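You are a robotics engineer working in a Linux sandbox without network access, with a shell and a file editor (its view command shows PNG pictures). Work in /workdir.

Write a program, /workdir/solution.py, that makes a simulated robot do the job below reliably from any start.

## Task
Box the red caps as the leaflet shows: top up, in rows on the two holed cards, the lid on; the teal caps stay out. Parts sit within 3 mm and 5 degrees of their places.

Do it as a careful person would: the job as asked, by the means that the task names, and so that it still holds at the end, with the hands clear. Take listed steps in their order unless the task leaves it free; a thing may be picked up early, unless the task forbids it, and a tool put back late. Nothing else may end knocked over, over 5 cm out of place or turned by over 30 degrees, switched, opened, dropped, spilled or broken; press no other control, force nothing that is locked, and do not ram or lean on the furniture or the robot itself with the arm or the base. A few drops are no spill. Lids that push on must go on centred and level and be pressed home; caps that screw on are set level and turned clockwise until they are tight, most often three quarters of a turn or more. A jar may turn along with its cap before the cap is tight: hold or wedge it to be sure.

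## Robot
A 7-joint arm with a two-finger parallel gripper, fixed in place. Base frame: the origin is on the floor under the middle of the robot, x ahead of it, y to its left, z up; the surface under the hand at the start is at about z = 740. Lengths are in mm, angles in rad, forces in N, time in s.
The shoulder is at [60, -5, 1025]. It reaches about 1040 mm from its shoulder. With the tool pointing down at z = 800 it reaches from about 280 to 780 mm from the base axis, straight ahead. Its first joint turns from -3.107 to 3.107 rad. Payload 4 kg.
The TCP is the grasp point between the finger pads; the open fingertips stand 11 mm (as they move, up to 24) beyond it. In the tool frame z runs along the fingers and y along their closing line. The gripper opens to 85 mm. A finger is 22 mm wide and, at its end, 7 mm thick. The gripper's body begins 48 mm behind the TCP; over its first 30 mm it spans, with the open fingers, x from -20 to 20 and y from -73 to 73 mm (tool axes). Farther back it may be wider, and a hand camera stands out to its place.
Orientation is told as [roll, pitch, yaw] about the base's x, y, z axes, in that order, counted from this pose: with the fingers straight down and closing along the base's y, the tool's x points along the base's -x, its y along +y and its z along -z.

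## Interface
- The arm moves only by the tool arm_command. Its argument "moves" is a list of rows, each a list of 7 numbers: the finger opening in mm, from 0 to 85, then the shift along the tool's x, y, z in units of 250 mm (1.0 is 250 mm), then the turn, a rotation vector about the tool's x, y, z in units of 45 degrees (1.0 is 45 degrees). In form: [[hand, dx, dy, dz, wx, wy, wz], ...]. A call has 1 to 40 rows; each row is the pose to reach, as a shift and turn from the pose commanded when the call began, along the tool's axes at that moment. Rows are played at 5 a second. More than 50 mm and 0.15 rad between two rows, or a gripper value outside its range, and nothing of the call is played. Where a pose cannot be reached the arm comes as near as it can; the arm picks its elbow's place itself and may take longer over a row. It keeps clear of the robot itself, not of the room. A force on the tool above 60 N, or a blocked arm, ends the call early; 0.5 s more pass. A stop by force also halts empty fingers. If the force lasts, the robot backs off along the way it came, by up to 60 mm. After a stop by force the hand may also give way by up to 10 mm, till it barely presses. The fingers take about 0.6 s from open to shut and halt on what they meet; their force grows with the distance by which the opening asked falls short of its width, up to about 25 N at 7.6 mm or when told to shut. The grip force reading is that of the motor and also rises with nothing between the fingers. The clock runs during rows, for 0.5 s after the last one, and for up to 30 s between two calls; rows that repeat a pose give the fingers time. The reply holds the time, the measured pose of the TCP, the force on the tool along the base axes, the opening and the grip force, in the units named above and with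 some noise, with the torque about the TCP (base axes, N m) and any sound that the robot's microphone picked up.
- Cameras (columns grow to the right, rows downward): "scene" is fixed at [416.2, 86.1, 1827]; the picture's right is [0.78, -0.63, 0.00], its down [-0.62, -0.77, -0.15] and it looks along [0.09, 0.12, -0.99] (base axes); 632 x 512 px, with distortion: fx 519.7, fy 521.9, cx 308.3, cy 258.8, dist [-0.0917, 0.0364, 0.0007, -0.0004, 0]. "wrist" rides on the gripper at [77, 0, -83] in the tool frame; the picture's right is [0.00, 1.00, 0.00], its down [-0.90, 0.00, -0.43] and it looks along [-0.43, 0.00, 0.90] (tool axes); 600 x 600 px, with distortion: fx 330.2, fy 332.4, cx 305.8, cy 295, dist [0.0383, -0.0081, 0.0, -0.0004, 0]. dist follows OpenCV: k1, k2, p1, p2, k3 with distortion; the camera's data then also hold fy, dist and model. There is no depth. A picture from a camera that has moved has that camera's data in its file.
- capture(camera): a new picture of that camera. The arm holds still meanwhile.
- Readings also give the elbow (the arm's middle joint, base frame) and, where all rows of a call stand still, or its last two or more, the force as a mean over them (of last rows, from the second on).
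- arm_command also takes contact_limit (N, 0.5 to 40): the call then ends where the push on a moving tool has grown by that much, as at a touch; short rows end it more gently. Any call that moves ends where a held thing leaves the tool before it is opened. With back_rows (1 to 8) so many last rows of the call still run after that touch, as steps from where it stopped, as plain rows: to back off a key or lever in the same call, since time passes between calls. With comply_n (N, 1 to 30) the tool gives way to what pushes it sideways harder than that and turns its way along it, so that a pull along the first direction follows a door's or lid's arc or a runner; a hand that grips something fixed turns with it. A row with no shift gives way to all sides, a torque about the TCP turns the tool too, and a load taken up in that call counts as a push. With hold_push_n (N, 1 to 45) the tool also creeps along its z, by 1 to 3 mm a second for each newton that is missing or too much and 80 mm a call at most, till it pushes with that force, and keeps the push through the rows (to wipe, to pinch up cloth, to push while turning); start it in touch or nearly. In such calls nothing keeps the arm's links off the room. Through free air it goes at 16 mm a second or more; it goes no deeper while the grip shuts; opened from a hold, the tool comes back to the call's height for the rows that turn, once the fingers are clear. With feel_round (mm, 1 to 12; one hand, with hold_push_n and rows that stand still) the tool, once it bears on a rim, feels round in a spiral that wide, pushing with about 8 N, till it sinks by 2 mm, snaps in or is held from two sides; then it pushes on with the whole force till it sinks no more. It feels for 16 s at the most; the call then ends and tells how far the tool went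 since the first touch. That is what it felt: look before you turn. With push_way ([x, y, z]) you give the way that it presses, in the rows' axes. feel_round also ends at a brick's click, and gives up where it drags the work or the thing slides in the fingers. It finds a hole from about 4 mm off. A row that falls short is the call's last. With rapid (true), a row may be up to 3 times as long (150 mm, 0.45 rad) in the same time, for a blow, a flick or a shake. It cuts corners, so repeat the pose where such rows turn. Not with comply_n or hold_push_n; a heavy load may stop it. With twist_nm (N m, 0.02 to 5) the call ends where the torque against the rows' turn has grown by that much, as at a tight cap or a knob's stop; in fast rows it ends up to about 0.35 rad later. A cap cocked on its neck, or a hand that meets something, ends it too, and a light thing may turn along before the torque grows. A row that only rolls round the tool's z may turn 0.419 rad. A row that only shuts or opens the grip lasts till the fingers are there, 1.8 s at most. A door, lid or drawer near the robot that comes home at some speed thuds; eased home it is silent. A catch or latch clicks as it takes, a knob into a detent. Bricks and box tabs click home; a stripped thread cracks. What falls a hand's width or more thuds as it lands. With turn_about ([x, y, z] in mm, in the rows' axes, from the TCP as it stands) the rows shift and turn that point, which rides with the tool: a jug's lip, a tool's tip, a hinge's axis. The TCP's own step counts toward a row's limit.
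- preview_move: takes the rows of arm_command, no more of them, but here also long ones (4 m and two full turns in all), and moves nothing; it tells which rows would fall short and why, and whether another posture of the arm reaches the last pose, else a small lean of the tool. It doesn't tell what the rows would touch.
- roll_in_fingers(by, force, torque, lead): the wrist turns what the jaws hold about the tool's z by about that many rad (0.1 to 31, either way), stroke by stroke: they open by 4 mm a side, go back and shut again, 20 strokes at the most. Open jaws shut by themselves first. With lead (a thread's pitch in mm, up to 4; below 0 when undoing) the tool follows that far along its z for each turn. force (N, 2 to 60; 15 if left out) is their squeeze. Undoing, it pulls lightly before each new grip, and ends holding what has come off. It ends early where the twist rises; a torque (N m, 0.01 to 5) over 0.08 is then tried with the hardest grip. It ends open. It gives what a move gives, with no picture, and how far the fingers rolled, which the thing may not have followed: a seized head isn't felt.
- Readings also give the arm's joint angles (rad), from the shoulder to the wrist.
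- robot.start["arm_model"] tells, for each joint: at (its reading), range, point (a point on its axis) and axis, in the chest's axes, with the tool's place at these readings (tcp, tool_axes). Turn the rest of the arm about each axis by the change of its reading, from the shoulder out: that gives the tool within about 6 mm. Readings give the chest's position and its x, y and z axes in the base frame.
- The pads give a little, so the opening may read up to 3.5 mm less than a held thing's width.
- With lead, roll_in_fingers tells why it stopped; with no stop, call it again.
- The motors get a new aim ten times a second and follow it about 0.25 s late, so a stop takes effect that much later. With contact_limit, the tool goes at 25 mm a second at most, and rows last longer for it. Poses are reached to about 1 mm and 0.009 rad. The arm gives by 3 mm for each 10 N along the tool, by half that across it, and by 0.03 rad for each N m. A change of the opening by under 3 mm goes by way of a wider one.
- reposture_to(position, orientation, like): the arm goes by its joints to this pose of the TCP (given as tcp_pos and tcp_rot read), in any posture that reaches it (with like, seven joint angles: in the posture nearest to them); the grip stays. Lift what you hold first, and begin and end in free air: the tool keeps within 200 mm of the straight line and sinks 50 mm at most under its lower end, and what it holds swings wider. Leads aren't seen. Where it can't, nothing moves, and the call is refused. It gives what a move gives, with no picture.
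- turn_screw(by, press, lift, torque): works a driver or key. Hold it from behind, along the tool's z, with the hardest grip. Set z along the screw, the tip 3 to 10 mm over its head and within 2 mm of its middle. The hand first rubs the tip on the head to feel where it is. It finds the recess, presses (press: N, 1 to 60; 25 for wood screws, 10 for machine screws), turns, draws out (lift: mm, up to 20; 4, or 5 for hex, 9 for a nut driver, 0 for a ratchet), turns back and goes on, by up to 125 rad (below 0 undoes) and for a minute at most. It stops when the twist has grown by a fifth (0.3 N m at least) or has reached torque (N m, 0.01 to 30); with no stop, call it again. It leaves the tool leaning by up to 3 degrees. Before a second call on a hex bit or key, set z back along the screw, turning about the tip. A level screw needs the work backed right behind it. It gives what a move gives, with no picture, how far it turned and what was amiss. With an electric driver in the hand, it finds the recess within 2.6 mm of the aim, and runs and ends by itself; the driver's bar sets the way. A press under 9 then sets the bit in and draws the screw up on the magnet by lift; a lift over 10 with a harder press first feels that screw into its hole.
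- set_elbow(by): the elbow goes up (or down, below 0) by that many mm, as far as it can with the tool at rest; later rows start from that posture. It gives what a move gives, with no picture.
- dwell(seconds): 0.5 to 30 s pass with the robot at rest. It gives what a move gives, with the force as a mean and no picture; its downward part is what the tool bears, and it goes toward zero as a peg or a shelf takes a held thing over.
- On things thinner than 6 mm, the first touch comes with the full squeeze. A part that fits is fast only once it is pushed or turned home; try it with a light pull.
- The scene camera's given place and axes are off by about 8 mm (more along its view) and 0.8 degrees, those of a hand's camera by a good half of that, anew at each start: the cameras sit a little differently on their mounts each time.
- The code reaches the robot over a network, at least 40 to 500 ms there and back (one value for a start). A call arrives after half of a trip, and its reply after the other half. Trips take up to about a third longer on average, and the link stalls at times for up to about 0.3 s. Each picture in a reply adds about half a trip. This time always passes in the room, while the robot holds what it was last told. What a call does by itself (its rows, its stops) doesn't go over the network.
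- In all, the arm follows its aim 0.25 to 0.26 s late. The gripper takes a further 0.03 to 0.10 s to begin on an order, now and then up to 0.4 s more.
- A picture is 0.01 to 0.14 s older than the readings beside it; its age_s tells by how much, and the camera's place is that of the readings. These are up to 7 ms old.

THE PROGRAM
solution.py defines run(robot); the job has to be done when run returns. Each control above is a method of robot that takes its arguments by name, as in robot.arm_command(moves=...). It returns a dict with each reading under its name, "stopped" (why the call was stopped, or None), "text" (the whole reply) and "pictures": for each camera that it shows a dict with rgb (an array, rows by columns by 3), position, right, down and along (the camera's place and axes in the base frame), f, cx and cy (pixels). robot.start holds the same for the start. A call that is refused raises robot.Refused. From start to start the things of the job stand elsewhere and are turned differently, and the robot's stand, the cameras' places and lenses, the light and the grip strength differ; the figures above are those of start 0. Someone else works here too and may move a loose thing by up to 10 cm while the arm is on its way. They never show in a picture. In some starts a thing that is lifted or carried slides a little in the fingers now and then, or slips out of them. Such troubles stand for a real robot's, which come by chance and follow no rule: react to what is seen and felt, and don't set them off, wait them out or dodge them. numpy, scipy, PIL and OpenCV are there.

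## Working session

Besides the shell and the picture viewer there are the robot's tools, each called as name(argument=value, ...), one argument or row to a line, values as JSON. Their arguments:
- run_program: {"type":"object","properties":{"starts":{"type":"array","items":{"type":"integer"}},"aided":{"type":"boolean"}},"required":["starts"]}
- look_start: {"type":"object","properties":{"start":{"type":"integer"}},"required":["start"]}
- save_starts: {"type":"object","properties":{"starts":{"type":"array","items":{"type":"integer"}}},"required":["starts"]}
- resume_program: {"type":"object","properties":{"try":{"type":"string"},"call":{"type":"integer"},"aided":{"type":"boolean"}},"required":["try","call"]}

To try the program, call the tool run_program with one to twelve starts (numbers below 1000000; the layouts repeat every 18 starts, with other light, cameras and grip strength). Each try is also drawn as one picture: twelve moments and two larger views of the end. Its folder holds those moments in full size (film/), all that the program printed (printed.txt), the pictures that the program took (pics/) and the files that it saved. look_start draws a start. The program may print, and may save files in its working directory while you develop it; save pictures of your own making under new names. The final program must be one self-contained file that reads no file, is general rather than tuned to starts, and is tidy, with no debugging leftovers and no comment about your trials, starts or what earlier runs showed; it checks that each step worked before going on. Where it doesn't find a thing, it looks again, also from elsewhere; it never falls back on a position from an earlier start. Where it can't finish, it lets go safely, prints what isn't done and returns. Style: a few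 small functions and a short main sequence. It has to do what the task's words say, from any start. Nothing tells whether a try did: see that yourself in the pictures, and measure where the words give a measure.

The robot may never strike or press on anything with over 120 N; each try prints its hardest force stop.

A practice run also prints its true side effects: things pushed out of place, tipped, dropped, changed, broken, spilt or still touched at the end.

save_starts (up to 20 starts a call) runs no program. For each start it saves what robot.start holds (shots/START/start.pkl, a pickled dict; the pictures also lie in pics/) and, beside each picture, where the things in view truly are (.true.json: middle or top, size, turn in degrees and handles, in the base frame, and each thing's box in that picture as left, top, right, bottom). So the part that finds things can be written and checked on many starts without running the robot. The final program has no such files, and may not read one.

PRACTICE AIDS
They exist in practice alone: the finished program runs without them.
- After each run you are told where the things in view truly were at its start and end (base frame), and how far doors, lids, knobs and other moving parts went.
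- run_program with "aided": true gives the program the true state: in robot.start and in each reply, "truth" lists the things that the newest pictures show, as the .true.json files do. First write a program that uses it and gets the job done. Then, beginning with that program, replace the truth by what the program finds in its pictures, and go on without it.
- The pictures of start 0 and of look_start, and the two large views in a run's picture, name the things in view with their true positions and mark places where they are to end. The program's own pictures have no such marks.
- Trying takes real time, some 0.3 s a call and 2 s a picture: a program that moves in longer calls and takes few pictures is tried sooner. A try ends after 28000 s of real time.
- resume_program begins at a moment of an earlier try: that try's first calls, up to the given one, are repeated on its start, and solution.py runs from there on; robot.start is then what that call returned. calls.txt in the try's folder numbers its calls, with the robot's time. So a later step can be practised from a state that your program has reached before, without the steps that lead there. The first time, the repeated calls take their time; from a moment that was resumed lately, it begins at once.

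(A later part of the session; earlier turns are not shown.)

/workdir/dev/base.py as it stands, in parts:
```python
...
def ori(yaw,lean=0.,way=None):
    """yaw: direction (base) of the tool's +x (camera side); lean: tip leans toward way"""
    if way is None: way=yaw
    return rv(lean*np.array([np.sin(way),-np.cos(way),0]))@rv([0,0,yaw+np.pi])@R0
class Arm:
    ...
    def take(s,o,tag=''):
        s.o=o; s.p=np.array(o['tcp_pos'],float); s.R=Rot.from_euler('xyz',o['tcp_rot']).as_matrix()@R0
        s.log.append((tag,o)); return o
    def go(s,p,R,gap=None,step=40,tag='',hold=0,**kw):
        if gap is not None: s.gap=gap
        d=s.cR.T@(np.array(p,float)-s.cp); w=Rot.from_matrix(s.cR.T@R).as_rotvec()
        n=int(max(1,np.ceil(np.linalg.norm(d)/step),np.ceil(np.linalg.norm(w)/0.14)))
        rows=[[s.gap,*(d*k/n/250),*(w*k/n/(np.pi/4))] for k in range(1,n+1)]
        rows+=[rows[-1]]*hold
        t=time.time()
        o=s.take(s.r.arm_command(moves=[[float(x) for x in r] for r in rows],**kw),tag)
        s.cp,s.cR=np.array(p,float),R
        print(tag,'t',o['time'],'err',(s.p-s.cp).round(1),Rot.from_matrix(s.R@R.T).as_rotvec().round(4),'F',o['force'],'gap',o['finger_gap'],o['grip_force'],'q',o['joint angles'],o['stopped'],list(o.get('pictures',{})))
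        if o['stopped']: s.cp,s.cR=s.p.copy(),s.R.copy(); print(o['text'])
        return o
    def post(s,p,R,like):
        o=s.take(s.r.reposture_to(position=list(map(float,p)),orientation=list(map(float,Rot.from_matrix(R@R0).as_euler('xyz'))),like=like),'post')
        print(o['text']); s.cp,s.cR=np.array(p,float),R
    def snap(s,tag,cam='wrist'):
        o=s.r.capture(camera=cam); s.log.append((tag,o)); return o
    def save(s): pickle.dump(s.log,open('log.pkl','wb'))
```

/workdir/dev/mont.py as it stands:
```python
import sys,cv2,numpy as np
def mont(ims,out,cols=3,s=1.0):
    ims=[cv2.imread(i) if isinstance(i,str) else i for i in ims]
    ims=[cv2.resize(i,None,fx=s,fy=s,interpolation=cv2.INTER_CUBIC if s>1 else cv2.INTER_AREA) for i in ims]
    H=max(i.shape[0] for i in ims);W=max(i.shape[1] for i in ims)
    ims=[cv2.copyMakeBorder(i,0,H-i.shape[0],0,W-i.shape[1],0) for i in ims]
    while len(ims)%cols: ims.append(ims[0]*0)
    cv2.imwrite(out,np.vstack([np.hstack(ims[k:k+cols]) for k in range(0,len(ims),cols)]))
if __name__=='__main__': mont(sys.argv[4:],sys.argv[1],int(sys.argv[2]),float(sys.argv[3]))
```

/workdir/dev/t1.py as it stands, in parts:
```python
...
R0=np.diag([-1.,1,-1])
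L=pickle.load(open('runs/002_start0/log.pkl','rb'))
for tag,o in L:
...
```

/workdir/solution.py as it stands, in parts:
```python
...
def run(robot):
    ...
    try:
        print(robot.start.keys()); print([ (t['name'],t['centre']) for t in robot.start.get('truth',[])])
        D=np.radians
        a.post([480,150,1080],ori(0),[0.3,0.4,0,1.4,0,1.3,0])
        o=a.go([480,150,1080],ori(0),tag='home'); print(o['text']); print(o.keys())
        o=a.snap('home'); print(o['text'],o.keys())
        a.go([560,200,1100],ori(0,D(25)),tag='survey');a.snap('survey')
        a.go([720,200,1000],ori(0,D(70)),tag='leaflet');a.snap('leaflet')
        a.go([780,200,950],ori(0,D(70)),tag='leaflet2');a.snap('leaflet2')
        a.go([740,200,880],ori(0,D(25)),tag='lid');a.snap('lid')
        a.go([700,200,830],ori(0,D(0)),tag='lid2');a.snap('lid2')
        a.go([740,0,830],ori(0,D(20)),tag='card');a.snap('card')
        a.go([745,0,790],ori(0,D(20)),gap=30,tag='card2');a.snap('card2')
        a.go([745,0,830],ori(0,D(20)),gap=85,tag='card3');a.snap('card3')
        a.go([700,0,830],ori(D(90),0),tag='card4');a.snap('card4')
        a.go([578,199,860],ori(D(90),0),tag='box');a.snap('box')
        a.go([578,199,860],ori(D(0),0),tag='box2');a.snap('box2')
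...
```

View /workdir/v/a.png

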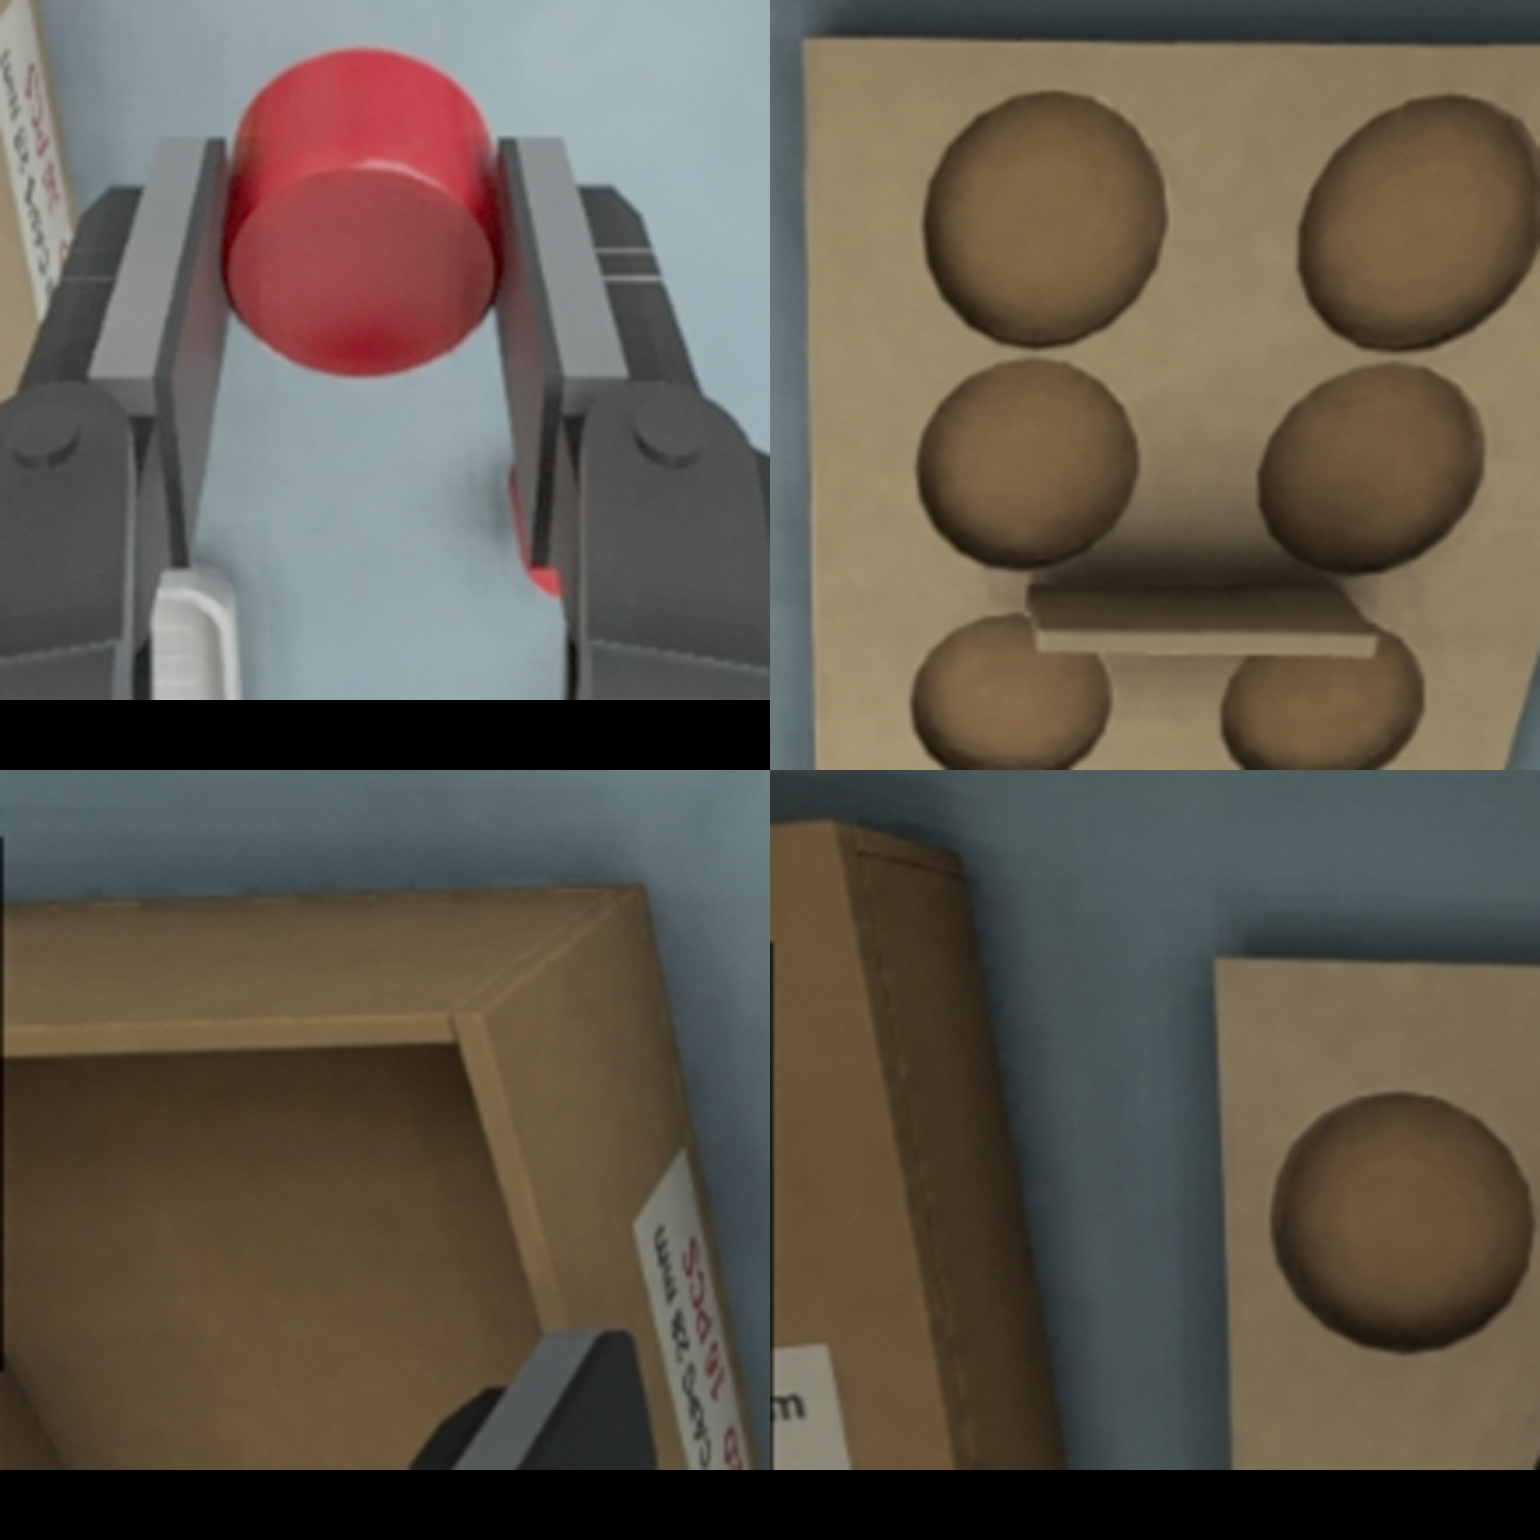

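```bash
cd /workdir; cat > dev/vis0.py <<'EOF'
import numpy as np, cv2, pickle
from scipy.spatial.transform import Rotation as Rot
np.set_printoptions(precision=3,suppress=True,linewidth=200)
def rv(v): return Rot.from_rotvec(v).as_matrix()
R0=np.diag([-1.,1,-1])
class View:
    def __init__(s,pic,gap=85):
        s.pic=pic; s.rgb=pic['rgb']; f=s.rgb.astype(np.float32)
        s.ch=np.dstack([f[...,0]-f[...,1],f[...,0]-f[...,2],f.mean(2)])
        s.C0=np.array(pic['position'],float); U,_,Vt=np.linalg.svd(np.array([pic['right'],pic['down'],pic['along']]).T); s.A0=U@Vt
        s.set(np.zeros(6)); s.gap=gap
        s.mask=np.ones(s.rgb.shape[:2],np.uint8)
        m=np.zeros(s.rgb.shape[:2],np.uint8)
        g=gap/2; tip=11+np.sqrt(57.5**2-(g-5.7)**2)-44.2
        for sg in (-1,1):
            for V in ([(x,y,z) for x in(-11,11) for y in (g,g+7.5) for z in (tip,tip-38)],
                      [(x,y,z) for x in(-8,8) for y,z in ((g+7,tip-6),(g+13,tip-10),(g+14,tip-38),(g+7,tip-38))],
                      [(x,y,z) for x in(-19,19) for y,z in ((g+1,tip-38),(g+14,tip-38),(g+33,tip-48),(70,-75),(6,-75))],
                      [(x,y,z) for x in(-20,20) for y,z in ((0,-47),(40,-47),(0,-75),(40,-75))]+[(37,0,-62),(30,25,-62)]):
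                V=np.array(V,float)*[1,sg,1]-[77,0,-83.3]
                Q=V@np.array([[0,1,0],[-.903,0,-.43],[-.43,0,.903]]).T
                uv=Q[:,:2]/np.maximum(Q[:,2:],5)*331+[305.8,295]
                cv2.fillConvexPoly(m,cv2.convexHull(uv.astype(np.int32)),1)
        s.hand=m
        s.mask=1-cv2.dilate(m,np.ones((21,21),np.uint8)); s.mask[:4]=0;s.mask[-4:]=0;s.mask[:,:4]=0;s.mask[:,-4:]=0
    def set(s,x): s.C=s.C0+s.A0@x[:3]; s.A=s.A0@rv(x[3:6])
    def proj(s,P):
        Q=(P-s.C)@s.A; x,y=Q[...,0]/Q[...,2],Q[...,1]/Q[...,2]; r=x*x+y*y
        k1,k2,p1,p2,k3=s.pic['dist']; k=1+r*(k1+r*(k2+r*k3))
        return np.stack([(x*k+2*p1*x*y+p2*(r+2*x*x))*s.pic['f']+s.pic['cx'],(y*k+p1*(r+2*y*y)+2*p2*x*y)*s.pic['fy']+s.pic['cy']],-1)
    def ground(s,uv,z):
        K=np.array([[s.pic['f'],0,s.pic['cx']],[0,s.pic['fy'],s.pic['cy']],[0,0,1]])
        n=cv2.undistortPoints(np.array(uv,float).reshape(-1,1,2),K,np.array(s.pic['dist'],float)).reshape(-1,2)
        d=np.c_[n,np.ones(len(n))]@s.A.T
        return s.C+d*((z-s.C[2])/d[:,2:])
def find(v,P,T,ch,reach):
    uv=v.proj(P); t=v.proj(P+0.01*T/np.linalg.norm(T,axis=1,keepdims=True))-uv; t/=np.linalg.norm(t,axis=1,keepdims=True)+1e-12
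    n=np.c_[-t[:,1],t[:,0]]
    s=np.arange(-reach-1.5,reach+1.6,.5)
    pr=0
    for k in (-1,0,1):
        G=(uv[:,None]+n[:,None]*s[None,:,None]+k*t[:,None]).astype(np.float32)
        pr=pr+cv2.remap(v.ch,G[...,0],G[...,1],cv2.INTER_CUBIC)/3
    pr=pr[np.arange(len(P)),:,ch]
    d=pr[:,:-4]-pr[:,4:]; s=s[2:-2]
    i=d[:,1:-1].argmax(1)+1; r=np.arange(len(P)); a,b,c=d[r,i-1],d[r,i],d[r,i+1]
    off=s[i]+.25*(a-c)/np.minimum(a-2*b+c,-1e-6)
    q=uv+n*off[:,None]
    ok=(b>8)&(b>=a)&(b>=c)&(((P-v.C)@v.A[:,2])>20)&(np.abs(uv-300).max(1)<296)
    ok&=v.mask[np.clip(uv[:,1],0,599).astype(int),np.clip(uv[:,0],0,599).astype(int)]>0
    return q,n,ok
def load(f):
    out=[];gap=85
    for tag,o in pickle.load(open(f,'rb')):
        if 'tcp_pos' in o: gap=o['finger_gap'];p=np.array(o['tcp_pos']);R=Rot.from_euler('xyz',o['tcp_rot']).as_matrix()@R0
        if 'wrist' in o.get('pictures',{}):
            v=View(o['pictures']['wrist'],gap);v.tag=tag;v.p=p;v.R=R;v.truth=o.get('truth');out.append(v)
    return out
EOF
cat > dev/geo.py <<'EOF'
import sys;sys.path.insert(0,'dev')
from vis0 import *
from mont import mont
from scipy.optimize import least_squares
V=[v for v in load('runs/002_start0/log.pkl') if v.tag not in('cap4','cap5','cap8','leaflet2')]
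if len(sys.argv)>1:
    M=np.array([[0,1,0],[-.903,0,-.4296],[-.4296,0,.903]]).T
    for v in V: v.C0=v.p+v.R@np.array([77,0,-83.3])
par=dict(c0=0,c1=0,c2=0,c3=0,c4=0,c5=0,tz=740,
 k0x=747,k0y=0,k0a=np.radians(-91),k1x=753,k1y=420,k1a=np.radians(-90),kl=78,kw=59,kh=745,hr=16.5,h1=20,h2=55,hy=25,
 bx=578,by=199,ba=np.radians(-88),bl=83.5,bw=64.5,bh=794,bil=80.5,biw=61.5,
 lx=762,ly=205,la=np.radians(-84),ll=87.5,lw=68.5,lh=758,cr=15.2,cr2=14.8,ch=761,lab0=17,lab1=74,labw=14)
caps=[t['centre'] for t in V[0].truth if t['name']=='drained cap' and t['centre'][2]<752]
for i,c in enumerate(caps): par[f'p{i}x']=c[0];par[f'p{i}y']=c[1]
# lid from its corners in one picture
v=[v for v in V if v.tag=='lid'][0]
G=v.ground([[181,251],[436,226],[449,428],[200,451]],758); par['lx'],par['ly']=G.mean(0)[:2]; e=G[1]-G[0]+G[2]-G[3]; par['la']=np.arctan2(e[1],e[0]); print(G,np.linalg.norm(G[1]-G[0]),np.linalg.norm(G[2]-G[1]))
v=[v for v in V if v.tag=='card'][0]
print(v.ground([[205,279],[267,280],[339,281],[401,283],[207,368],[267,370]],745))
names=list(par)
def rect(l,w,z,n=24):
    c=np.array([[l,-w],[l,w],[-l,w],[-l,-w]]);t=(np.arange(n)+.5)/n*.92+.04
    P=np.vstack([c[i]+t[:,None]*(c[(i+1)%4]-c[i]) for i in range(4)]);T=np.repeat([[0,1,0],[-1,0,0],[0,-1,0],[1,0,0]],n,0).astype(float)
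    return np.c_[P,np.full(len(P),z)],T
def circ(x,y,r,z,n=24):
    a=np.arange(n)*2*np.pi/n
    return np.c_[x+r*np.cos(a),y+r*np.sin(a),np.full(n,z)],np.c_[-np.sin(a),np.cos(a),0*a]
def model(p):
    out=[]
    def add(x,y,a,PT,ch,kind,sg=1):
        c,s=np.cos(a),np.sin(a);R=np.array([[c,-s,0],[s,c,0],[0,0,1]]); out.append((PT[0]@R.T+[x,y,0],sg*PT[1]@R.T,ch,kind))
    for k in('k0','k1'):
        o=(p[k+'x'],p[k+'y'],p[k+'a'])
        add(*o,rect(p['kl'],p['kw'],p['kh']),1,1); add(*o,rect(p['kl'],p['kw'],p['tz']),1,-1)
        for x in(-p['h2'],-p['h1'],p['h1'],p['h2']):
            for y in(-p['hy'],p['hy']): add(*o,circ(x,y,p['hr'],p['kh']),2,0,-1)
    o=(p['bx'],p['by'],p['ba'])
    add(*o,rect(p['bl'],p['bw'],p['bh']),1,1);add(*o,rect(p['bl'],p['bw'],p['tz']),1,-1);add(*o,rect(p['bil'],p['biw'],p['bh']),2,0,-1)
    o=(p['lx'],p['ly'],p['la'])
    add(*o,rect(p['ll'],p['lw'],p['lh']),1,1);add(*o,rect(p['ll'],p['lw'],p['tz']),1,-1)
    for sg in(-1,1):
        P,T=rect((p['lab1']-p['lab0'])/2,p['labw'],p['lh'],8); add(*o,(P+[sg*(p['lab1']+p['lab0'])/2,0,0],T),2,0)
    for i in range(len(caps)):
        add(p[f'p{i}x'],p[f'p{i}y'],0,circ(0,0,p['cr2'],p['ch']),0,1);add(p[f'p{i}x'],p[f'p{i}y'],0,circ(0,0,p['cr'],p['tz']),0,-1)
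    return np.vstack([o[0] for o in out]),np.vstack([o[1] for o in out]),np.concatenate([[o[2]]*len(o[0]) for o in out]),np.concatenate([[o[3]]*len(o[0]) for o in out])
x=np.array([par[n] for n in names],float)
for reach in(10,8,5,3,2,2):
    p=dict(zip(names,x));P,T,ch,kind=model(p);obs=[]
    for v in V:
        v.set(x[:6]*[1,1,1,.01,.01,.01]);q,n,ok=find(v,P,T,ch,reach)
        face=np.sum(np.c_[T[:,1],-T[:,0]]*(v.C-P)[:,:2],1)
        ok&=(kind*face<=0)
        obs.append((q[ok],n[ok],ok))
    def res(x):
        P=model(dict(zip(names,x)))[0];r=[]
        for v,(q,n,ok) in zip(V,obs):
            v.set(x[:6]*[1,1,1,.01,.01,.01]);r.append(np.sum((v.proj(P[ok])-q)*n,1))
        return np.concatenate(r)
    x=least_squares(res,x,loss='cauchy',f_scale=reach/6,max_nfev=15).x;r=res(x);print(reach,len(r),np.median(np.abs(r)))
print({n:round(float(np.degrees(a) if n[-1]=='a' else a),2) for n,a in zip(names,x)});print(caps)
ims=[]
P=model(dict(zip(names,x)))[0]
for v,(q,n,ok) in zip(V,obs):
    r=np.sum((v.proj(P[ok])-q)*n,1);g=np.abs(r)<1; sh=np.linalg.lstsq(n[g],r[g],rcond=None)[0]
    print(v.tag,len(r),np.median(np.abs(r)).round(2),sh)
    im=cv2.resize(v.rgb[...,::-1],None,fx=1.5,fy=1.5)
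    for u,e in zip(v.proj(P[ok]),r): cv2.circle(im,(int(u[0]*1.5+.75),int(u[1]*1.5+.75)),1,(0,255,0) if abs(e)<.7 else (255,0,255),-1)
    c,_=cv2.findContours(cv2.resize(v.hand,None,fx=1.5,fy=1.5),cv2.RETR_LIST,cv2.CHAIN_APPROX_NONE);cv2.drawContours(im,c,-1,(0,255,255),1)
    if v.tag in('card2','box2'): ims.append(im)
mont(ims,'v/a.png',2)
EOF
time python3 dev/geo.py; python3 dev/geo.py tcp | tail -24 | head -8
```

```text
[[802.524 286.377 758.   ]
 [819.452 110.476 758.   ]
 [681.119 101.858 758.   ]
 [665.801 273.295 758.   ]] 176.7132659885602 138.60110584710395
[[773.198  56.372 745.   ]
 [772.725  21.128 745.   ]
 [772.236 -20.102 745.   ]
 [771.144 -55.568 745.   ]
 [721.523  56.535 745.   ]
 [720.239  21.574 745.   ]]
10 5051 0.23902000917886726
8 5041 0.22102370446914346
5 5038 0.21287933194486333
3 5006 0.19949245034991053
2 5022 0.19342198552216383
2 5019 0.19364287274134953
{'c0': 1.28, 'c1': -1.83, 'c2': -0.7, 'c3': -0.62, 'c4': -0.04, 'c5': 0.16, 'tz': 740.88, 'k0x': 747.01, 'k0y': -0.52, 'k0a': -91.07, 'k1x': 752.43, 'k1y': 418.43, 'k1a': -89.74, 'kl': 77.87, 'kw': 58.88, 'kh': 747.06, 'hr': 16.71, 'h1': 20.49, 'h2': 55.44, 'hy': 25.94, 'bx': 577.45, 'by': 197.78, 'ba': -87.91, 'bl': 83.52, 'bw': 64.47, 'bh': 794.0, 'bil': 80.09, 'biw': 61.19, 'lx': 743.11, 'ly': 191.56, 'la': -84.43, 'll': 88.35, 'lw': 69.33, 'lh': 759.44, 'cr': 15.01, 'cr2': 14.34, 'ch': 760.71, 'lab0': 14.94, 'lab1': 76.97, 'labw': 11.07, 'p0x': 405.72, 'p0y': 283.57, 'p1x': 453.82, 'p1y': 144.24, 'p2x': 377.05, 'p2y': 347.52, 'p3x': 376.13, 'p3y': 473.07, 'p4x': 635.28, 'p4y': 560.02, 'p5x': 518.48, 'p5y': 505.69, 'p6x': 873.26, 'p6y': 417.55, 'p7x': 374.27, 'p7y': -51.69, 'p8x': 452.08, 'p8y': -2.28, 'p9x': 378.24, 'p9y': 111.31, 'p10x': 410.32, 'p10y': -161.54}
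[[406.0, 285.0, 750.0], [454.0, 145.0, 750.0], [377.0, 349.0, 750.0], [377.0, 475.0, 750.0], [636.0, 561.0, 750.0], [519.0, 506.0, 750.0], [874.0, 419.0, 750.0], [375.0, -50.0, 750.0], [453.0, -1.0, 750.0], [379.0, 112.0, 750.0], [411.0, -160.0, 750.0]]
start 593 0.29 [ 0.164 -0.326]
home 396 0.2 [-0.206 -0.22 ]
survey 1084 0.19 [0.057 0.162]
leaflet 82 0.11 [ 0.041 -0.029]
lid 427 0.17 [-0.221 -0.085]
lid2 270 0.23 [0.346 0.163]
card 287 0.13 [ 0.187 -0.045]
card2 189 0.15 [ 0.135 -0.045]
card3 285 0.14 [-0.214 -0.006]
card4 299 0.15 [-0.09  -0.008]
box 310 0.19 [0.068 0.159]
box2 247 0.25 [0.059 0.062]
box3 292 0.38 [-0.472  0.239]
cap 125 0.16 [-0.004 -0.266]
cap2 70 0.25 [-0.078 -0.168]
cap3 63 0.23 [-0.054  0.023]
10 5073 0.2515819227999308
8 5057 0.22309290841157703
5 5051 0.20977422743390226
3 5033 0.20233710769118443
2 5028 0.1994164154747223
2 5030 0.19934048689275874
{'c0': 1.2, 'c1': -1.91, 'c2': -0.71, 'c3': -0.62, 'c4': -0.0, 'c5': 0.18, 'tz': 740.55, 'k0x': 747.41, 'k0y': -0.19, 'k0a': -91.09, 'k1x': 752.95, 'k1y': 419.09, 'k1a': -89.78, 'kl': 77.96, 'kw': 59.01, 'kh': 746.53, 'hr': 16.73, 'h1': 20.51, 'h2': 55.5, 'hy': 26.0, 'bx': 577.97, 'by': 198.27, 'ba': -87.91, 'bl': 83.42, 'bw': 64.45, 'bh': 793.83, 'bil': 80.01, 'biw': 61.09, 'lx': 743.57, 'ly': 192.06, 'la': -84.46, 'll': 88.33, 'lw': 69.36, 'lh': 759.29, 'cr': 15.1, 'cr2': 14.36, 'ch': 760.28, 'lab0': 14.99, 'lab1': 77.07, 'labw': 11.05, 'p0x': 406.22, 'p0y': 284.19, 'p1x': 454.44, 'p1y': 144.65, 'p2x': 377.41, 'p2y': 348.24, 'p3x': 376.78, 'p3y': 473.69, 'p4x': 635.95, 'p4y': 560.22, 'p5x': 519.06, 'p5y': 506.39, 'p6x': 873.66, 'p6y': 418.0, 'p7x': 374.84, 'p7y': -51.59, 'p8x': 452.47, 'p8y': -1.95, 'p9x': 378.71, 'p9y': 111.59, 'p10x': 410.92, 'p10y': -161.63}
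[[406.0, 285.0, 750.0], [454.0, 145.0, 750.0], [377.0, 349.0, 750.0], [377.0, 475.0, 750.0], [636.0, 561.0, 750.0], [519.0, 506.0, 750.0], [874.0, 419.0, 750.0], [375.0, -50.0, 750.0], [453.0, -1.0, 750.0], [379.0, 112.0, 750.0], [411.0, -160.0, 750.0]]
real	0m26.461s
user	0m29.625s
sys	0m0.622s
```

```bash
cd /workdir; cat dev/base.py > solution.py; cat >> solution.py <<'EOF'
def run(robot):
    a=Arm(robot)
    try:
        D=np.radians
        a.post([480,150,1080],ori(0),[0.3,0.4,0,1.4,0,1.3,0])
        def watch(n=3):
            for k in range(n):
                o=a.take(robot.dwell(seconds=0.5)); print('   ',o['time'],(a.p-a.cp).round(1),o['tcp_rot'],o.get('mean force'))
        for P,y,l in (([560,200,1100],0,25),([560,0,1000],0,25),([560,400,1000],0,25),([500,200,950],90,10),([500,200,950],-90,10),([400,200,950],0,40),([454,145,830],0,0),([454,145,830],-90,0),([454,145,830],90,0),([700,0,830],0,20),([720,400,830],0,35)):
            a.go(P,ori(D(y),D(l)),tag='v'); watch(); a.snap('v')
        R=ori(D(90)); 
        a.go([578,199,860],R,tag='box',gap=31);watch();a.snap('box')
        for d in ([.5,0,0],[.5,0,0],[.5,0,0],[-.5,0,0],[-.5,0,0],[-.5,0,0],[-1,0,0],[0,.5,0],[0,.5,0],[0,1,0],[0,-1,0],[0,-1,0],[0,0,-10],[0,0,-10]):
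            p0=a.p.copy(); a.go(a.cp+d,R,tag='s',hold=1); print('     step',d,(a.p-p0).round(1))
        # finger against the long wall
        for z in (786,780,774):
            a.go([578,199,z],R,tag='in',hold=2)
            a.go([578+26+8,199,z],R,tag='wall',step=3,contact_limit=1.0); print(a.p)
            a.go([578,199,z],R,tag='in',hold=2)
        a.go([578,199,760],R,tag='floor',step=3,contact_limit=3.0); print(a.p); watch(2)
        a.go([578,199,860],R,tag='box',gap=31);watch(1);a.snap('box')
    finally: a.save()
EOF
```

```text
(no output)
```

run_program(
  starts=[0],
  aided=true,
)

```text
start 0: the program ran to its end; ended at 119 s after 90 calls; force stops 0; side effects: none; picture: runs/003_start0/film.png
truly, at the start (base frame, mm): cap carton middle [578.0, 199.0, 767.0], turned -88.0 degrees; holed card middle [753.0, 420.0, 752.0], turned -90.0 degrees; drained cap middle [406.0, 285.0, 750.0], turned -3.0 degrees; drained cap middle [454.0, 145.0, 750.0], turned -42.0 degrees; drained cap middle [643.0, 440.0, 754.0], turned -115.0 degrees; drained cap middle [377.0, 349.0, 750.0], turned -172.0 degrees; drained cap middle [377.0, 475.0, 750.0], turned -73.0 degrees; drained cap middle [636.0, 561.0, 750.0], turned -30.0 degrees; drained cap middle [519.0, 506.0, 750.0], turned 137.0 degrees; drained cap middle [874.0, 419.0, 750.0], turned -174.0 degrees; holed card middle [747.0, 0.0, 752.0], turned -91.0 degrees; drained cap middle [617.0, -101.0, 754.0], turned 48.0 degrees; drained cap middle [375.0, -50.0, 750.0], turned -12.0 degrees; drained cap middle [453.0, -1.0, 750.0], turned -119.0 degrees; drained cap middle [379.0, 112.0, 750.0], turned 16.0 degrees; drained cap middle [411.0, -160.0, 750.0], turned 179.0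 degrees
truly, at the end (base frame, mm): cap carton middle [578.0, 199.0, 767.0], turned -88.0 degrees; holed card middle [753.0, 420.0, 752.0], turned -90.0 degrees; drained cap middle [406.0, 285.0, 750.0], turned -3.0 degrees; drained cap middle [454.0, 145.0, 750.0], turned -42.0 degrees; drained cap middle [643.0, 440.0, 754.0], turned -115.0 degrees; drained cap middle [377.0, 349.0, 750.0], turned -172.0 degrees; drained cap middle [377.0, 475.0, 750.0], turned -73.0 degrees; drained cap middle [636.0, 561.0, 750.0], turned -30.0 degrees; drained cap middle [519.0, 506.0, 750.0], turned 137.0 degrees; drained cap middle [874.0, 419.0, 750.0], turned -174.0 degrees; holed card middle [747.0, 0.0, 752.0], turned -91.0 degrees; drained cap middle [617.0, -101.0, 754.0], turned 48.0 degrees; drained cap middle [375.0, -50.0, 750.0], turned -12.0 degrees; drained cap middle [453.0, -1.0, 750.0], turned -119.0 degrees; drained cap middle [379.0, 112.0, 750.0], turned 16.0 degrees; drained cap middle [411.0, -160.0, 750.0], turned 179.0 degrees
496, -1.267] None []
     step [0, -1, 0] [ 0.7 -0.7 -0.1]
s t 96.1 err [-111.1 -195.    50.5] [-0.4856  0.2018  2.2783] F [-0.7, 0.3, 0.4] gap 31.5 0.1 q [1.124, 1.393, 2.08, 2.155, -1.26, 1.484, -1.26] None []
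     step [0, 0, -10] [ 2.  -3.  -9.7]
s t 97.1 err [-107.  -197.8   52.1] [-0.4856  0.2018  2.2783] F [-0.1, -0.2, 0.5] gap 31.5 0.2 q [1.114, 1.405, 2.058, 2.159, -1.286, 1.473, -1.255] None []
     step [0, 0, -10] [ 4.1 -2.8 -8.4]
in t 98.5 err [ -94.2 -212.3   56.3] [-0.4856  0.2018  2.2783] F [-1.0, -0.4, 1.2] gap 31.5 0.1 q [1.056, 1.496, 1.95, 2.187, -1.435, 1.442, -1.22] None []
wall t 101.4 err [-148.9 -189.1   42.3] [-0.4856  0.2018  2.2783] F [0.5, 0.3, -0.6] gap 31.5 0.0 q [1.145, 1.525, 1.937, 2.241, -1.436, 1.431, -1.26] None []
[463.1   9.9 828.3]
in t 102.6 err [ -94.6 -211.9   56.2] [-0.4856  0.2018  2.2783] F [0.4, 0.6, 0.5] gap 31.5 0.2 q [1.058, 1.496, 1.948, 2.187, -1.436, 1.44, -1.22] None []
in t 103.8 err [ -92.4 -213.7   57. ] [-0.4856  0.2018  2.2783] F [0.1, -0.1, -0.2] gap 31.5 0.0 q [1.051, 1.504, 1.934, 2.187, -1.452, 1.435, -1.218] None []
wall t 106.7 err [-148.  -190.9   42.2] [-0.4856  0.2018  2.2783] F [-0.2, -0.2, -0.9] gap 31.5 0.0 q [1.14, 1.534, 1.922, 2.246, -1.454, 1.422, -1.255] None []
[464.    8.1 822.2]
in t 107.9 err [ -92.4 -214.3   58.2] [-0.4861  0.2014  2.2802] F [0.2, -0.1, 0.2] gap 31.5 0.1 q [1.051, 1.501, 1.936, 2.187, -1.449, 1.435, -1.216] None []
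in t 109.1 err [ -91.  -215.7   57.9] [-0.4856  0.2018  2.2783] F [-0.6, -0.6, -0.1] gap 31.5 0.0 q [1.044, 1.511, 1.922, 2.187, -1.466, 1.429, -1.215] None []
wall t 112.0 err [-144.9 -191.8   43.1] [-0.4861  0.2014  2.2802] F [-0.2, -0.4, 0.6] gap 31.5 0.0 q [1.133, 1.55, 1.913, 2.241, -1.473, 1.429, -1.255] None []
[467.1   7.2 817.1]
in t 113.2 err [ -90.3 -215.    57.3] [-0.4858  0.2016  2.2792] F [-0.2, -0.9, 0.2] gap 31.5 0.1 q [1.047, 1.508, 1.915, 2.185, -1.468, 1.422, -1.218] None []
floor t 114.8 err [ -87.  -220.2   58.6] [-0.4858  0.2016  2.2792] F [0.0, 0.1, 0.2] gap 31.5 0.2 q [1.03, 1.536, 1.89, 2.187, -1.508, 1.422, -1.21] None []
[491.  -21.2 818.6]
    115.8 [ -87.  -219.8   58.8] [-0.417, -0.007, 0.751] [0.27, 0.08, 0.02]
    116.9 [ -87.  -219.8   58.8] [-0.417, -0.007, 0.751] [0.07, 0.14, -0.01]
box t 118.1 err [-114.9 -190.9   51.7] [-0.4893  0.2001  2.2794] F [-0.7, 0.0, -0.1] gap 31.5 0.0 q [1.14, 1.377, 2.107, 2.147, -1.232, 1.496, -1.269] None []
    119.1 [-114.6 -191.    51.2] [-0.417, -0.007, 0.75] [0.11, -0.26, -0.19]
```

```bash
cd /workdir; R=$(ls -d runs/* | tail -1); echo $R; grep -v -E "^(chest|elbow|joint|torque|tcp_rot|grip_f|time|finger)" $R/printed.txt | sed 's/ q \[[^]]*\]//' | cut -c1-200
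```

```text
runs/003_start0
tcp_pos: [480.3, 149.8, 1080.0]
force: [0.5, -0.2, 1.1]
v t 10.1 err [ 0.3  0.3 -0.6] [-0.      0.0033  0.0036] F [0.0, 0.1, -0.2] gap 85.2 0.1 None []
    11.2 [ 0.2  0.2 -0.5] [0.0, 0.435, -3.138] [-0.15, 0.04, 0.02]
    12.2 [ 0.2  0.2 -0.6] [0.0, 0.435, -3.138] [0.0, 0.03, 0.39]
    13.3 [ 0.2  0.2 -0.6] [0.0, 0.435, -3.138] [0.01, -0.12, 0.23]
v t 15.3 err [0.3 0.1 0.2] [0.0009 0.0013 0.004 ] F [0.9, -0.4, 0.6] gap 85.2 0.0 None []
    16.4 [-0.5  0.4  0.2] [0.0, 0.435, -3.138] [-0.36, 0.04, -0.05]
    17.4 [-0.5  0.4  0.2] [0.0, 0.435, -3.138] [0.17, 0.26, -0.01]
    18.5 [-0.5  0.4  0.2] [0.0, 0.435, -3.138] [-0.01, -0.03, -0.02]
v t 21.9 err [ 0.4 -0.9  2.3] [ 0.      0.0013 -0.0004] F [0.7, 0.3, 0.4] gap 85.2 0.0 None []
    23.0 [ 0.4 -0.7  2.3] [0.0, 0.437, -3.142] [0.01, -0.1, 0.36]
    24.1 [ 0.4 -0.8  2.3] [0.0, 0.437, -3.142] [0.03, -0.07, 0.1]
    25.1 [ 0.4 -0.8  2.3] [0.0, 0.437, -3.142] [0.21, -0.05, 0.09]
v t 28.9 err [0.1 1.5 0.9] [ 0.0055 -0.002  -0.0016] F [-0.4, 0.6, 0.7] gap 85.2 0.1 None []
    30.0 [0.2 1.4 1. ] [0.002, 0.18, -1.572] [0.01, 0.04, -0.16]
    31.1 [0.2 1.4 1. ] [0.002, 0.18, -1.572] [0.13, -0.06, -0.07]
    32.1 [0.2 1.4 1. ] [0.002, 0.18, -1.572] [0.02, 0.05, 0.22]
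v t 37.4 err [0.  1.4 0.4] [ 0.0015 -0.003   0.0027] F [-0.6, -0.2, -0.3] gap 85.2 0.0 None []
    38.4 [0.  1.4 0.3] [-0.002, 0.173, 1.576] [0.03, 0.2, 0.01]
    39.5 [0.  1.4 0.4] [-0.002, 0.173, 1.576] [-0.06, 0.1, -0.06]
    40.6 [0.  1.4 0.4] [-0.002, 0.173, 1.576] [0.0, -0.07, -0.18]
v t 43.6 err [-0.2  0.7 -0.8] [ 0.0023 -0.0019  0.0013] F [-0.6, -0.5, 0.0] gap 85.2 0.0 None []
    44.7 [ 0.2  0.4 -1. ] [-0.003, 0.698, 3.138] [-0.17, 0.09, 0.15]
    45.8 [ 0.2  0.4 -1. ] [-0.003, 0.698, 3.138] [-0.05, 0.31, 0.26]
    46.8 [ 0.2  0.4 -1. ] [-0.003, 0.698, 3.138] [0.05, 0.14, -0.06]
v t 49.4 err [-0.9  1.8 -0.9] [ 0.007  -0.002   0.0004] F [-1.2, 0.4, 0.1] gap 85.2 0.1 None []
    50.5 [-1.   1.8 -0.6] [-0.005, 0.003, 3.142] [-0.1, -0.01, 0.16]
    51.5 [-1.   1.8 -0.7] [-0.005, 0.003, 3.142] [-0.02, 0.05, 0.05]
    52.6 [-1.   1.8 -0.7] [-0.005, 0.003, 3.142] [0.13, 0.19, 0.13]
v t 55.6 err [-0.2 -0.2 -0.1] [ 0.003  -0.     -0.0038] F [-0.6, 0.5, -0.3] gap 85.2 0.0 None []
    56.7 [-0.2 -0.6  0. ] [0.0, -0.003, 1.571] [-0.21, -0.03, -0.22]
    57.8 [-0.2 -0.6  0. ] [0.0, -0.003, 1.571] [-0.24, -0.01, 0.04]
    58.8 [-0.2 -0.6  0. ] [0.0, -0.003, 1.571] [-0.08, -0.02, 0.0]
v t 63.9 err [-1.1 -1.7  0.6] [ 0.0011 -0.0029  0.7558] F [-0.2, 0.2, 0.5] gap 85.2 0.1 None []
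    65.0 [-1.1 -1.9  0.6] [0.003, 0.0, -0.815] [0.02, -0.17, 0.1]
    66.0 [-1.2 -1.9  0.5] [0.003, 0.0, -0.815] [-0.02, -0.09, -0.1]
    67.1 [-1.1 -1.9  0.5] [0.003, 0.0, -0.815] [-0.37, 0.1, -0.26]
v t 68.0 err [-246.1  142.3    0.5] [-0.4066  0.1714  2.2972] F [-0.1, -0.5, -0.4] gap 85.2 0.1 None []
    69.0 [-246.2  142.5    0.7] [0.003, 0.0, -0.815] [-0.09, 0.02, -0.06]
    70.1 [-246.2  142.5    0.6] [0.003, 0.0, -0.815] [-0.07, 0.25, 0.23]
    71.1 [-246.2  142.4    0.6] [0.003, 0.0, -0.815] [-0.09, 0.01, -0.07]
v t 73.8 err [-485.4 -442.3   -7. ] [-0.4913  0.2026  2.2838] F [0.0, 1.0, 0.3] gap 85.2 0.1 None []
    74.8 [-485.3 -442.6   -7. ] [0.007, 0.192, -0.813] [0.08, -0.2, -0.05]
    75.9 [-485.3 -442.6   -7. ] [0.007, 0.192, -0.813] [-0.23, -0.09, -0.03]
    77.0 [-485.3 -442.6   -7. ] [0.007, 0.192, -0.813] [0.01, 0.08, 0.03]
box t 80.2 err [-115.2 -190.    49.5] [-0.4861  0.2014  2.2802] F [0.1, 0.7, 0.0] gap 31.5 0.1 None []
    81.2 [-114.5 -190.9   49.7] [-0.417, -0.007, 0.751] [0.01, -0.2, 0.01]
    82.3 [-114.5 -190.8   49.8] [-0.417, -0.007, 0.751] [0.15, -0.14, 0.11]
    83.4 [-114.5 -190.8   49.7] [-0.417, -0.007, 0.751] [0.31, -0.18, 0.15]
s t 84.4 err [-116.1 -190.1   49.7] [-0.4858  0.2016  2.2792] F [0.3, -0.7, 0.3] gap 31.5 0.0 None []
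     step [0.5, 0, 0] [-1.1  0.7  0. ]
s t 85.4 err [-116.9 -189.9   49.3] [-0.4858  0.2016  2.2792] F [0.4, 0.0, -0.3] gap 31.5 0.1 None []
     step [0.5, 0, 0] [-0.3  0.2 -0.4]
s t 86.4 err [-117.4 -189.4   49.3] [-0.4861  0.2014  2.2802] F [-1.0, -0.1, 0.2] gap 31.5 0.0 None []
     step [0.5, 0, 0] [0.  0.5 0. ]
s t 87.3 err [-116.9 -189.3   49.4] [-0.4856  0.2018  2.2783] F [0.3, 0.9, 0.2] gap 31.5 0.1 None []
     step [-0.5, 0, 0] [0.  0.1 0.1]
s t 88.3 err [-115.4 -190.    49.2] [-0.4856  0.2018  2.2783] F [-0.6, -0.7, -0.1] gap 31.5 0.1 None []
     step [-0.5, 0, 0] [ 1.  -0.7 -0.2]
s t 89.3 err [-114.9 -190.    49.2] [-0.4856  0.2018  2.2783] F [1.0, 0.6, 0.0] gap 31.5 0.0 None []
     step [-0.5, 0, 0] [0. 0. 0.]
s t 90.3 err [-113.2 -190.6   49.2] [-0.4856  0.2018  2.2783] F [0.2, -0.7, 0.0] gap 31.5 0.1 None []
     step [-1, 0, 0] [ 0.7 -0.6  0. ]
s t 91.2 err [-113.9 -192.    49.3] [-0.4856  0.2018  2.2783] F [-0.3, 0.3, 0.0] gap 31.5 0.1 None []
     step [0, 0.5, 0] [-0.7 -0.9  0.1]
s t 92.2 err [-113.9 -192.5   49.2] [-0.4856  0.2018  2.2783] F [-0.2, -0.6, -0.4] gap 31.5 0.1 None []
     step [0, 0.5, 0] [ 0.   0.  -0.1]
s t 93.2 err [-114.5 -194.    50.5] [-0.4856  0.2018  2.2783] F [0.3, -0.9, -0.4] gap 31.5 0.0 None []
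     step [0, 1, 0] [-0.6 -0.5  1.3]
s t 94.2 err [-113.8 -192.3   50.3] [-0.4861  0.2014  2.2802] F [0.9, 1.3, -0.2] gap 31.5 0.0 None []
     step [0, -1, 0] [ 0.7  0.7 -0.2]
s t 95.1 err [-113.1 -192.    50.2] [-0.4856  0.2018  2.2783] F [-0.2, 0.4, 0.2] gap 31.5 0.0 None []
     step [0, -1, 0] [ 0.7 -0.7 -0.1]
s t 96.1 err [-111.1 -195.    50.5] [-0.4856  0.2018  2.2783] F [-0.7, 0.3, 0.4] gap 31.5 0.1 None []
     step [0, 0, -10] [ 2.  -3.  -9.7]
s t 97.1 err [-107.  -197.8   52.1] [-0.4856  0.2018  2.2783] F [-0.1, -0.2, 0.5] gap 31.5 0.2 None []
     step [0, 0, -10] [ 4.1 -2.8 -8.4]
in t 98.5 err [ -94.2 -212.3   56.3] [-0.4856  0.2018  2.2783] F [-1.0, -0.4, 1.2] gap 31.5 0.1 None []
wall t 101.4 err [-148.9 -189.1   42.3] [-0.4856  0.2018  2.2783] F [0.5, 0.3, -0.6] gap 31.5 0.0 None []
[463.1   9.9 828.3]
in t 102.6 err [ -94.6 -211.9   56.2] [-0.4856  0.2018  2.2783] F [0.4, 0.6, 0.5] gap 31.5 0.2 None []
in t 103.8 err [ -92.4 -213.7   57. ] [-0.4856  0.2018  2.2783] F [0.1, -0.1, -0.2] gap 31.5 0.0 None []
wall t 106.7 err [-148.  -190.9   42.2] [-0.4856  0.2018  2.2783] F [-0.2, -0.2, -0.9] gap 31.5 0.0 None []
[464.    8.1 822.2]
in t 107.9 err [ -92.4 -214.3   58.2] [-0.4861  0.2014  2.2802] F [0.2, -0.1, 0.2] gap 31.5 0.1 None []
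in t 109.1 err [ -91.  -215.7   57.9] [-0.4856  0.2018  2.2783] F [-0.6, -0.6, -0.1] gap 31.5 0.0 None []
wall t 112.0 err [-144.9 -191.8   43.1] [-0.4861  0.2014  2.2802] F [-0.2, -0.4, 0.6] gap 31.5 0.0 None []
[467.1   7.2 817.1]
in t 113.2 err [ -90.3 -215.    57.3] [-0.4858  0.2016  2.2792] F [-0.2, -0.9, 0.2] gap 31.5 0.1 None []
floor t 114.8 err [ -87.  -220.2   58.6] [-0.4858  0.2016  2.2792] F [0.0, 0.1, 0.2] gap 31.5 0.2 None []
[491.  -21.2 818.6]
    115.8 [ -87.  -219.8   58.8] [-0.417, -0.007, 0.751] [0.27, 0.08, 0.02]
    116.9 [ -87.  -219.8   58.8] [-0.417, -0.007, 0.751] [0.07, 0.14, -0.01]
box t 118.1 err [-114.9 -190.9   51.7] [-0.4893  0.2001  2.2794] F [-0.7, 0.0, -0.1] gap 31.5 0.0 None []
    119.1 [-114.6 -191.    51.2] [-0.417, -0.007, 0.75] [0.11, -0.26, -0.19]
```

```bash
cd /workdir; sed -i "s/        print(tag,'t',o\['time'\],'err'/        P_(tag,'t',o['time'],'err'/; s/print(o\['text'\])/P_(o['text'])/g" dev/base.py; cat >> dev/base.py <<'EOF'
_f=open('dbg.txt','w')
def P_(*a): print(*a,file=_f,flush=True)
EOF
cat dev/base.py > solution.py; cat >> solution.py <<'EOF'
def run(robot):
    a=Arm(robot)
    try:
        D=np.radians
        a.post([480,150,1080],ori(0),[0.3,0.4,0,1.4,0,1.3,0])
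        for P,y,l in (([560,200,1100],0,25),([560,0,1000],0,25),([560,400,1000],0,25),([500,200,950],90,10),([400,200,950],0,40),([500,200,950],-80,10),([454,145,830],-90,0),([454,145,830],0,0),([454,145,830],90,0),([700,0,830],0,20),([720,400,830],0,35),([600,330,830],0,0),([600,330,830],60,20)):
            a.go(P,ori(D(y),D(l)),tag='v',hold=4); a.snap('v')
        R=ori(D(92))
        rng=np.random.default_rng(0)
        for trial in range(8):
            T=np.array([578+rng.uniform(-15,15),199+rng.uniform(-45,45),0.])
            a.go([T[0]+rng.uniform(-60,60),T[1]+rng.uniform(-60,60),860],R,tag='x',gap=31)
            a.go([*T[:2],835],R,tag='x',hold=2); e=[(a.p-T)[:2].round(1)]
            for z in (805,797,794,793,792,788):
                c=a.cp.copy(); c[:2]+=(T-a.p)[:2]*(1 if z>788 else 0); c[2]=z
                a.go(c,R,tag='x',hold=2,step=15); e.append(np.r_[(a.p-T)[:2],a.p[2]-z].round(1))
            P_('DESC',*e)
            a.go([*T[:2],840],R,tag='x')
        a.go([578,199,860],R,tag='box',gap=31,hold=3);a.snap('box')
        for z in (786,781,776):
            a.go([578,199,z],R,tag='in',hold=2)
            a.go([578+26+9,199,z],R,tag='wall',step=2,contact_limit=1.0); P_('WALL',z,a.p);a.snap('wall')
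            a.go([578,199,z],R,tag='in',hold=2)
        a.go([578,199,760],R,tag='floor',step=3,contact_limit=3.0); P_('FLOOR',a.p,a.o['force'])
        a.go(a.cp,R,tag='floor',hold=3); P_('FLOOR',a.p,a.o['mean force'])
        a.go(a.cp-[0,0,1],R,tag='floor',hold=3); P_('FLOOR',a.p,a.o['mean force'])
        a.go(a.cp-[0,0,1],R,tag='floor',hold=3); P_('FLOOR',a.p,a.o['mean force'])
        a.go([578,199,860],R,tag='box',gap=31,hold=3);a.snap('box')
    finally: a.save()
EOF
```

```text
(no output)
```

run_program(
  starts=[0],
  aided=true,
)

```text
start 0: the program ran to its end; ended at 169 s after 119 calls; force stops 0; side effects: none; picture: runs/004_start0/film.png
truly, at the start (base frame, mm): cap carton middle [578.0, 199.0, 767.0], turned -88.0 degrees; holed card middle [753.0, 420.0, 752.0], turned -90.0 degrees; drained cap middle [406.0, 285.0, 750.0], turned -3.0 degrees; drained cap middle [454.0, 145.0, 750.0], turned -42.0 degrees; drained cap middle [643.0, 440.0, 754.0], turned -115.0 degrees; drained cap middle [377.0, 349.0, 750.0], turned -172.0 degrees; drained cap middle [377.0, 475.0, 750.0], turned -73.0 degrees; drained cap middle [636.0, 561.0, 750.0], turned -30.0 degrees; drained cap middle [519.0, 506.0, 750.0], turned 137.0 degrees; drained cap middle [874.0, 419.0, 750.0], turned -174.0 degrees; holed card middle [747.0, 0.0, 752.0], turned -91.0 degrees; drained cap middle [617.0, -101.0, 754.0], turned 48.0 degrees; drained cap middle [375.0, -50.0, 750.0], turned -12.0 degrees; drained cap middle [453.0, -1.0, 750.0], turned -119.0 degrees; drained cap middle [379.0, 112.0, 750.0], turned 16.0 degrees; drained cap middle [411.0, -160.0, 750.0], turned 179.0 degrees
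truly, at the end (base frame, mm): cap carton middle [584.0, 199.0, 767.0], turned -88.0 degrees; holed card middle [753.0, 420.0, 752.0], turned -90.0 degrees; drained cap middle [406.0, 285.0, 750.0], turned -3.0 degrees; drained cap middle [454.0, 145.0, 750.0], turned -42.0 degrees; drained cap middle [643.0, 440.0, 754.0], turned -115.0 degrees; drained cap middle [377.0, 349.0, 750.0], turned -172.0 degrees; drained cap middle [377.0, 475.0, 750.0], turned -73.0 degrees; drained cap middle [636.0, 561.0, 750.0], turned -30.0 degrees; drained cap middle [519.0, 506.0, 750.0], turned 137.0 degrees; drained cap middle [874.0, 419.0, 750.0], turned -174.0 degrees; holed card middle [747.0, 0.0, 752.0], turned -91.0 degrees; drained cap middle [617.0, -101.0, 754.0], turned 48.0 degrees; drained cap middle [453.0, -1.0, 750.0], turned -119.0 degrees; drained cap middle [379.0, 112.0, 750.0], turned 16.0 degrees; drained cap middle [411.0, -160.0, 750.0], turned 179.0 degrees; drained cap middle [636.0, -16.0, 754.0], turned -158.0 degrees
```

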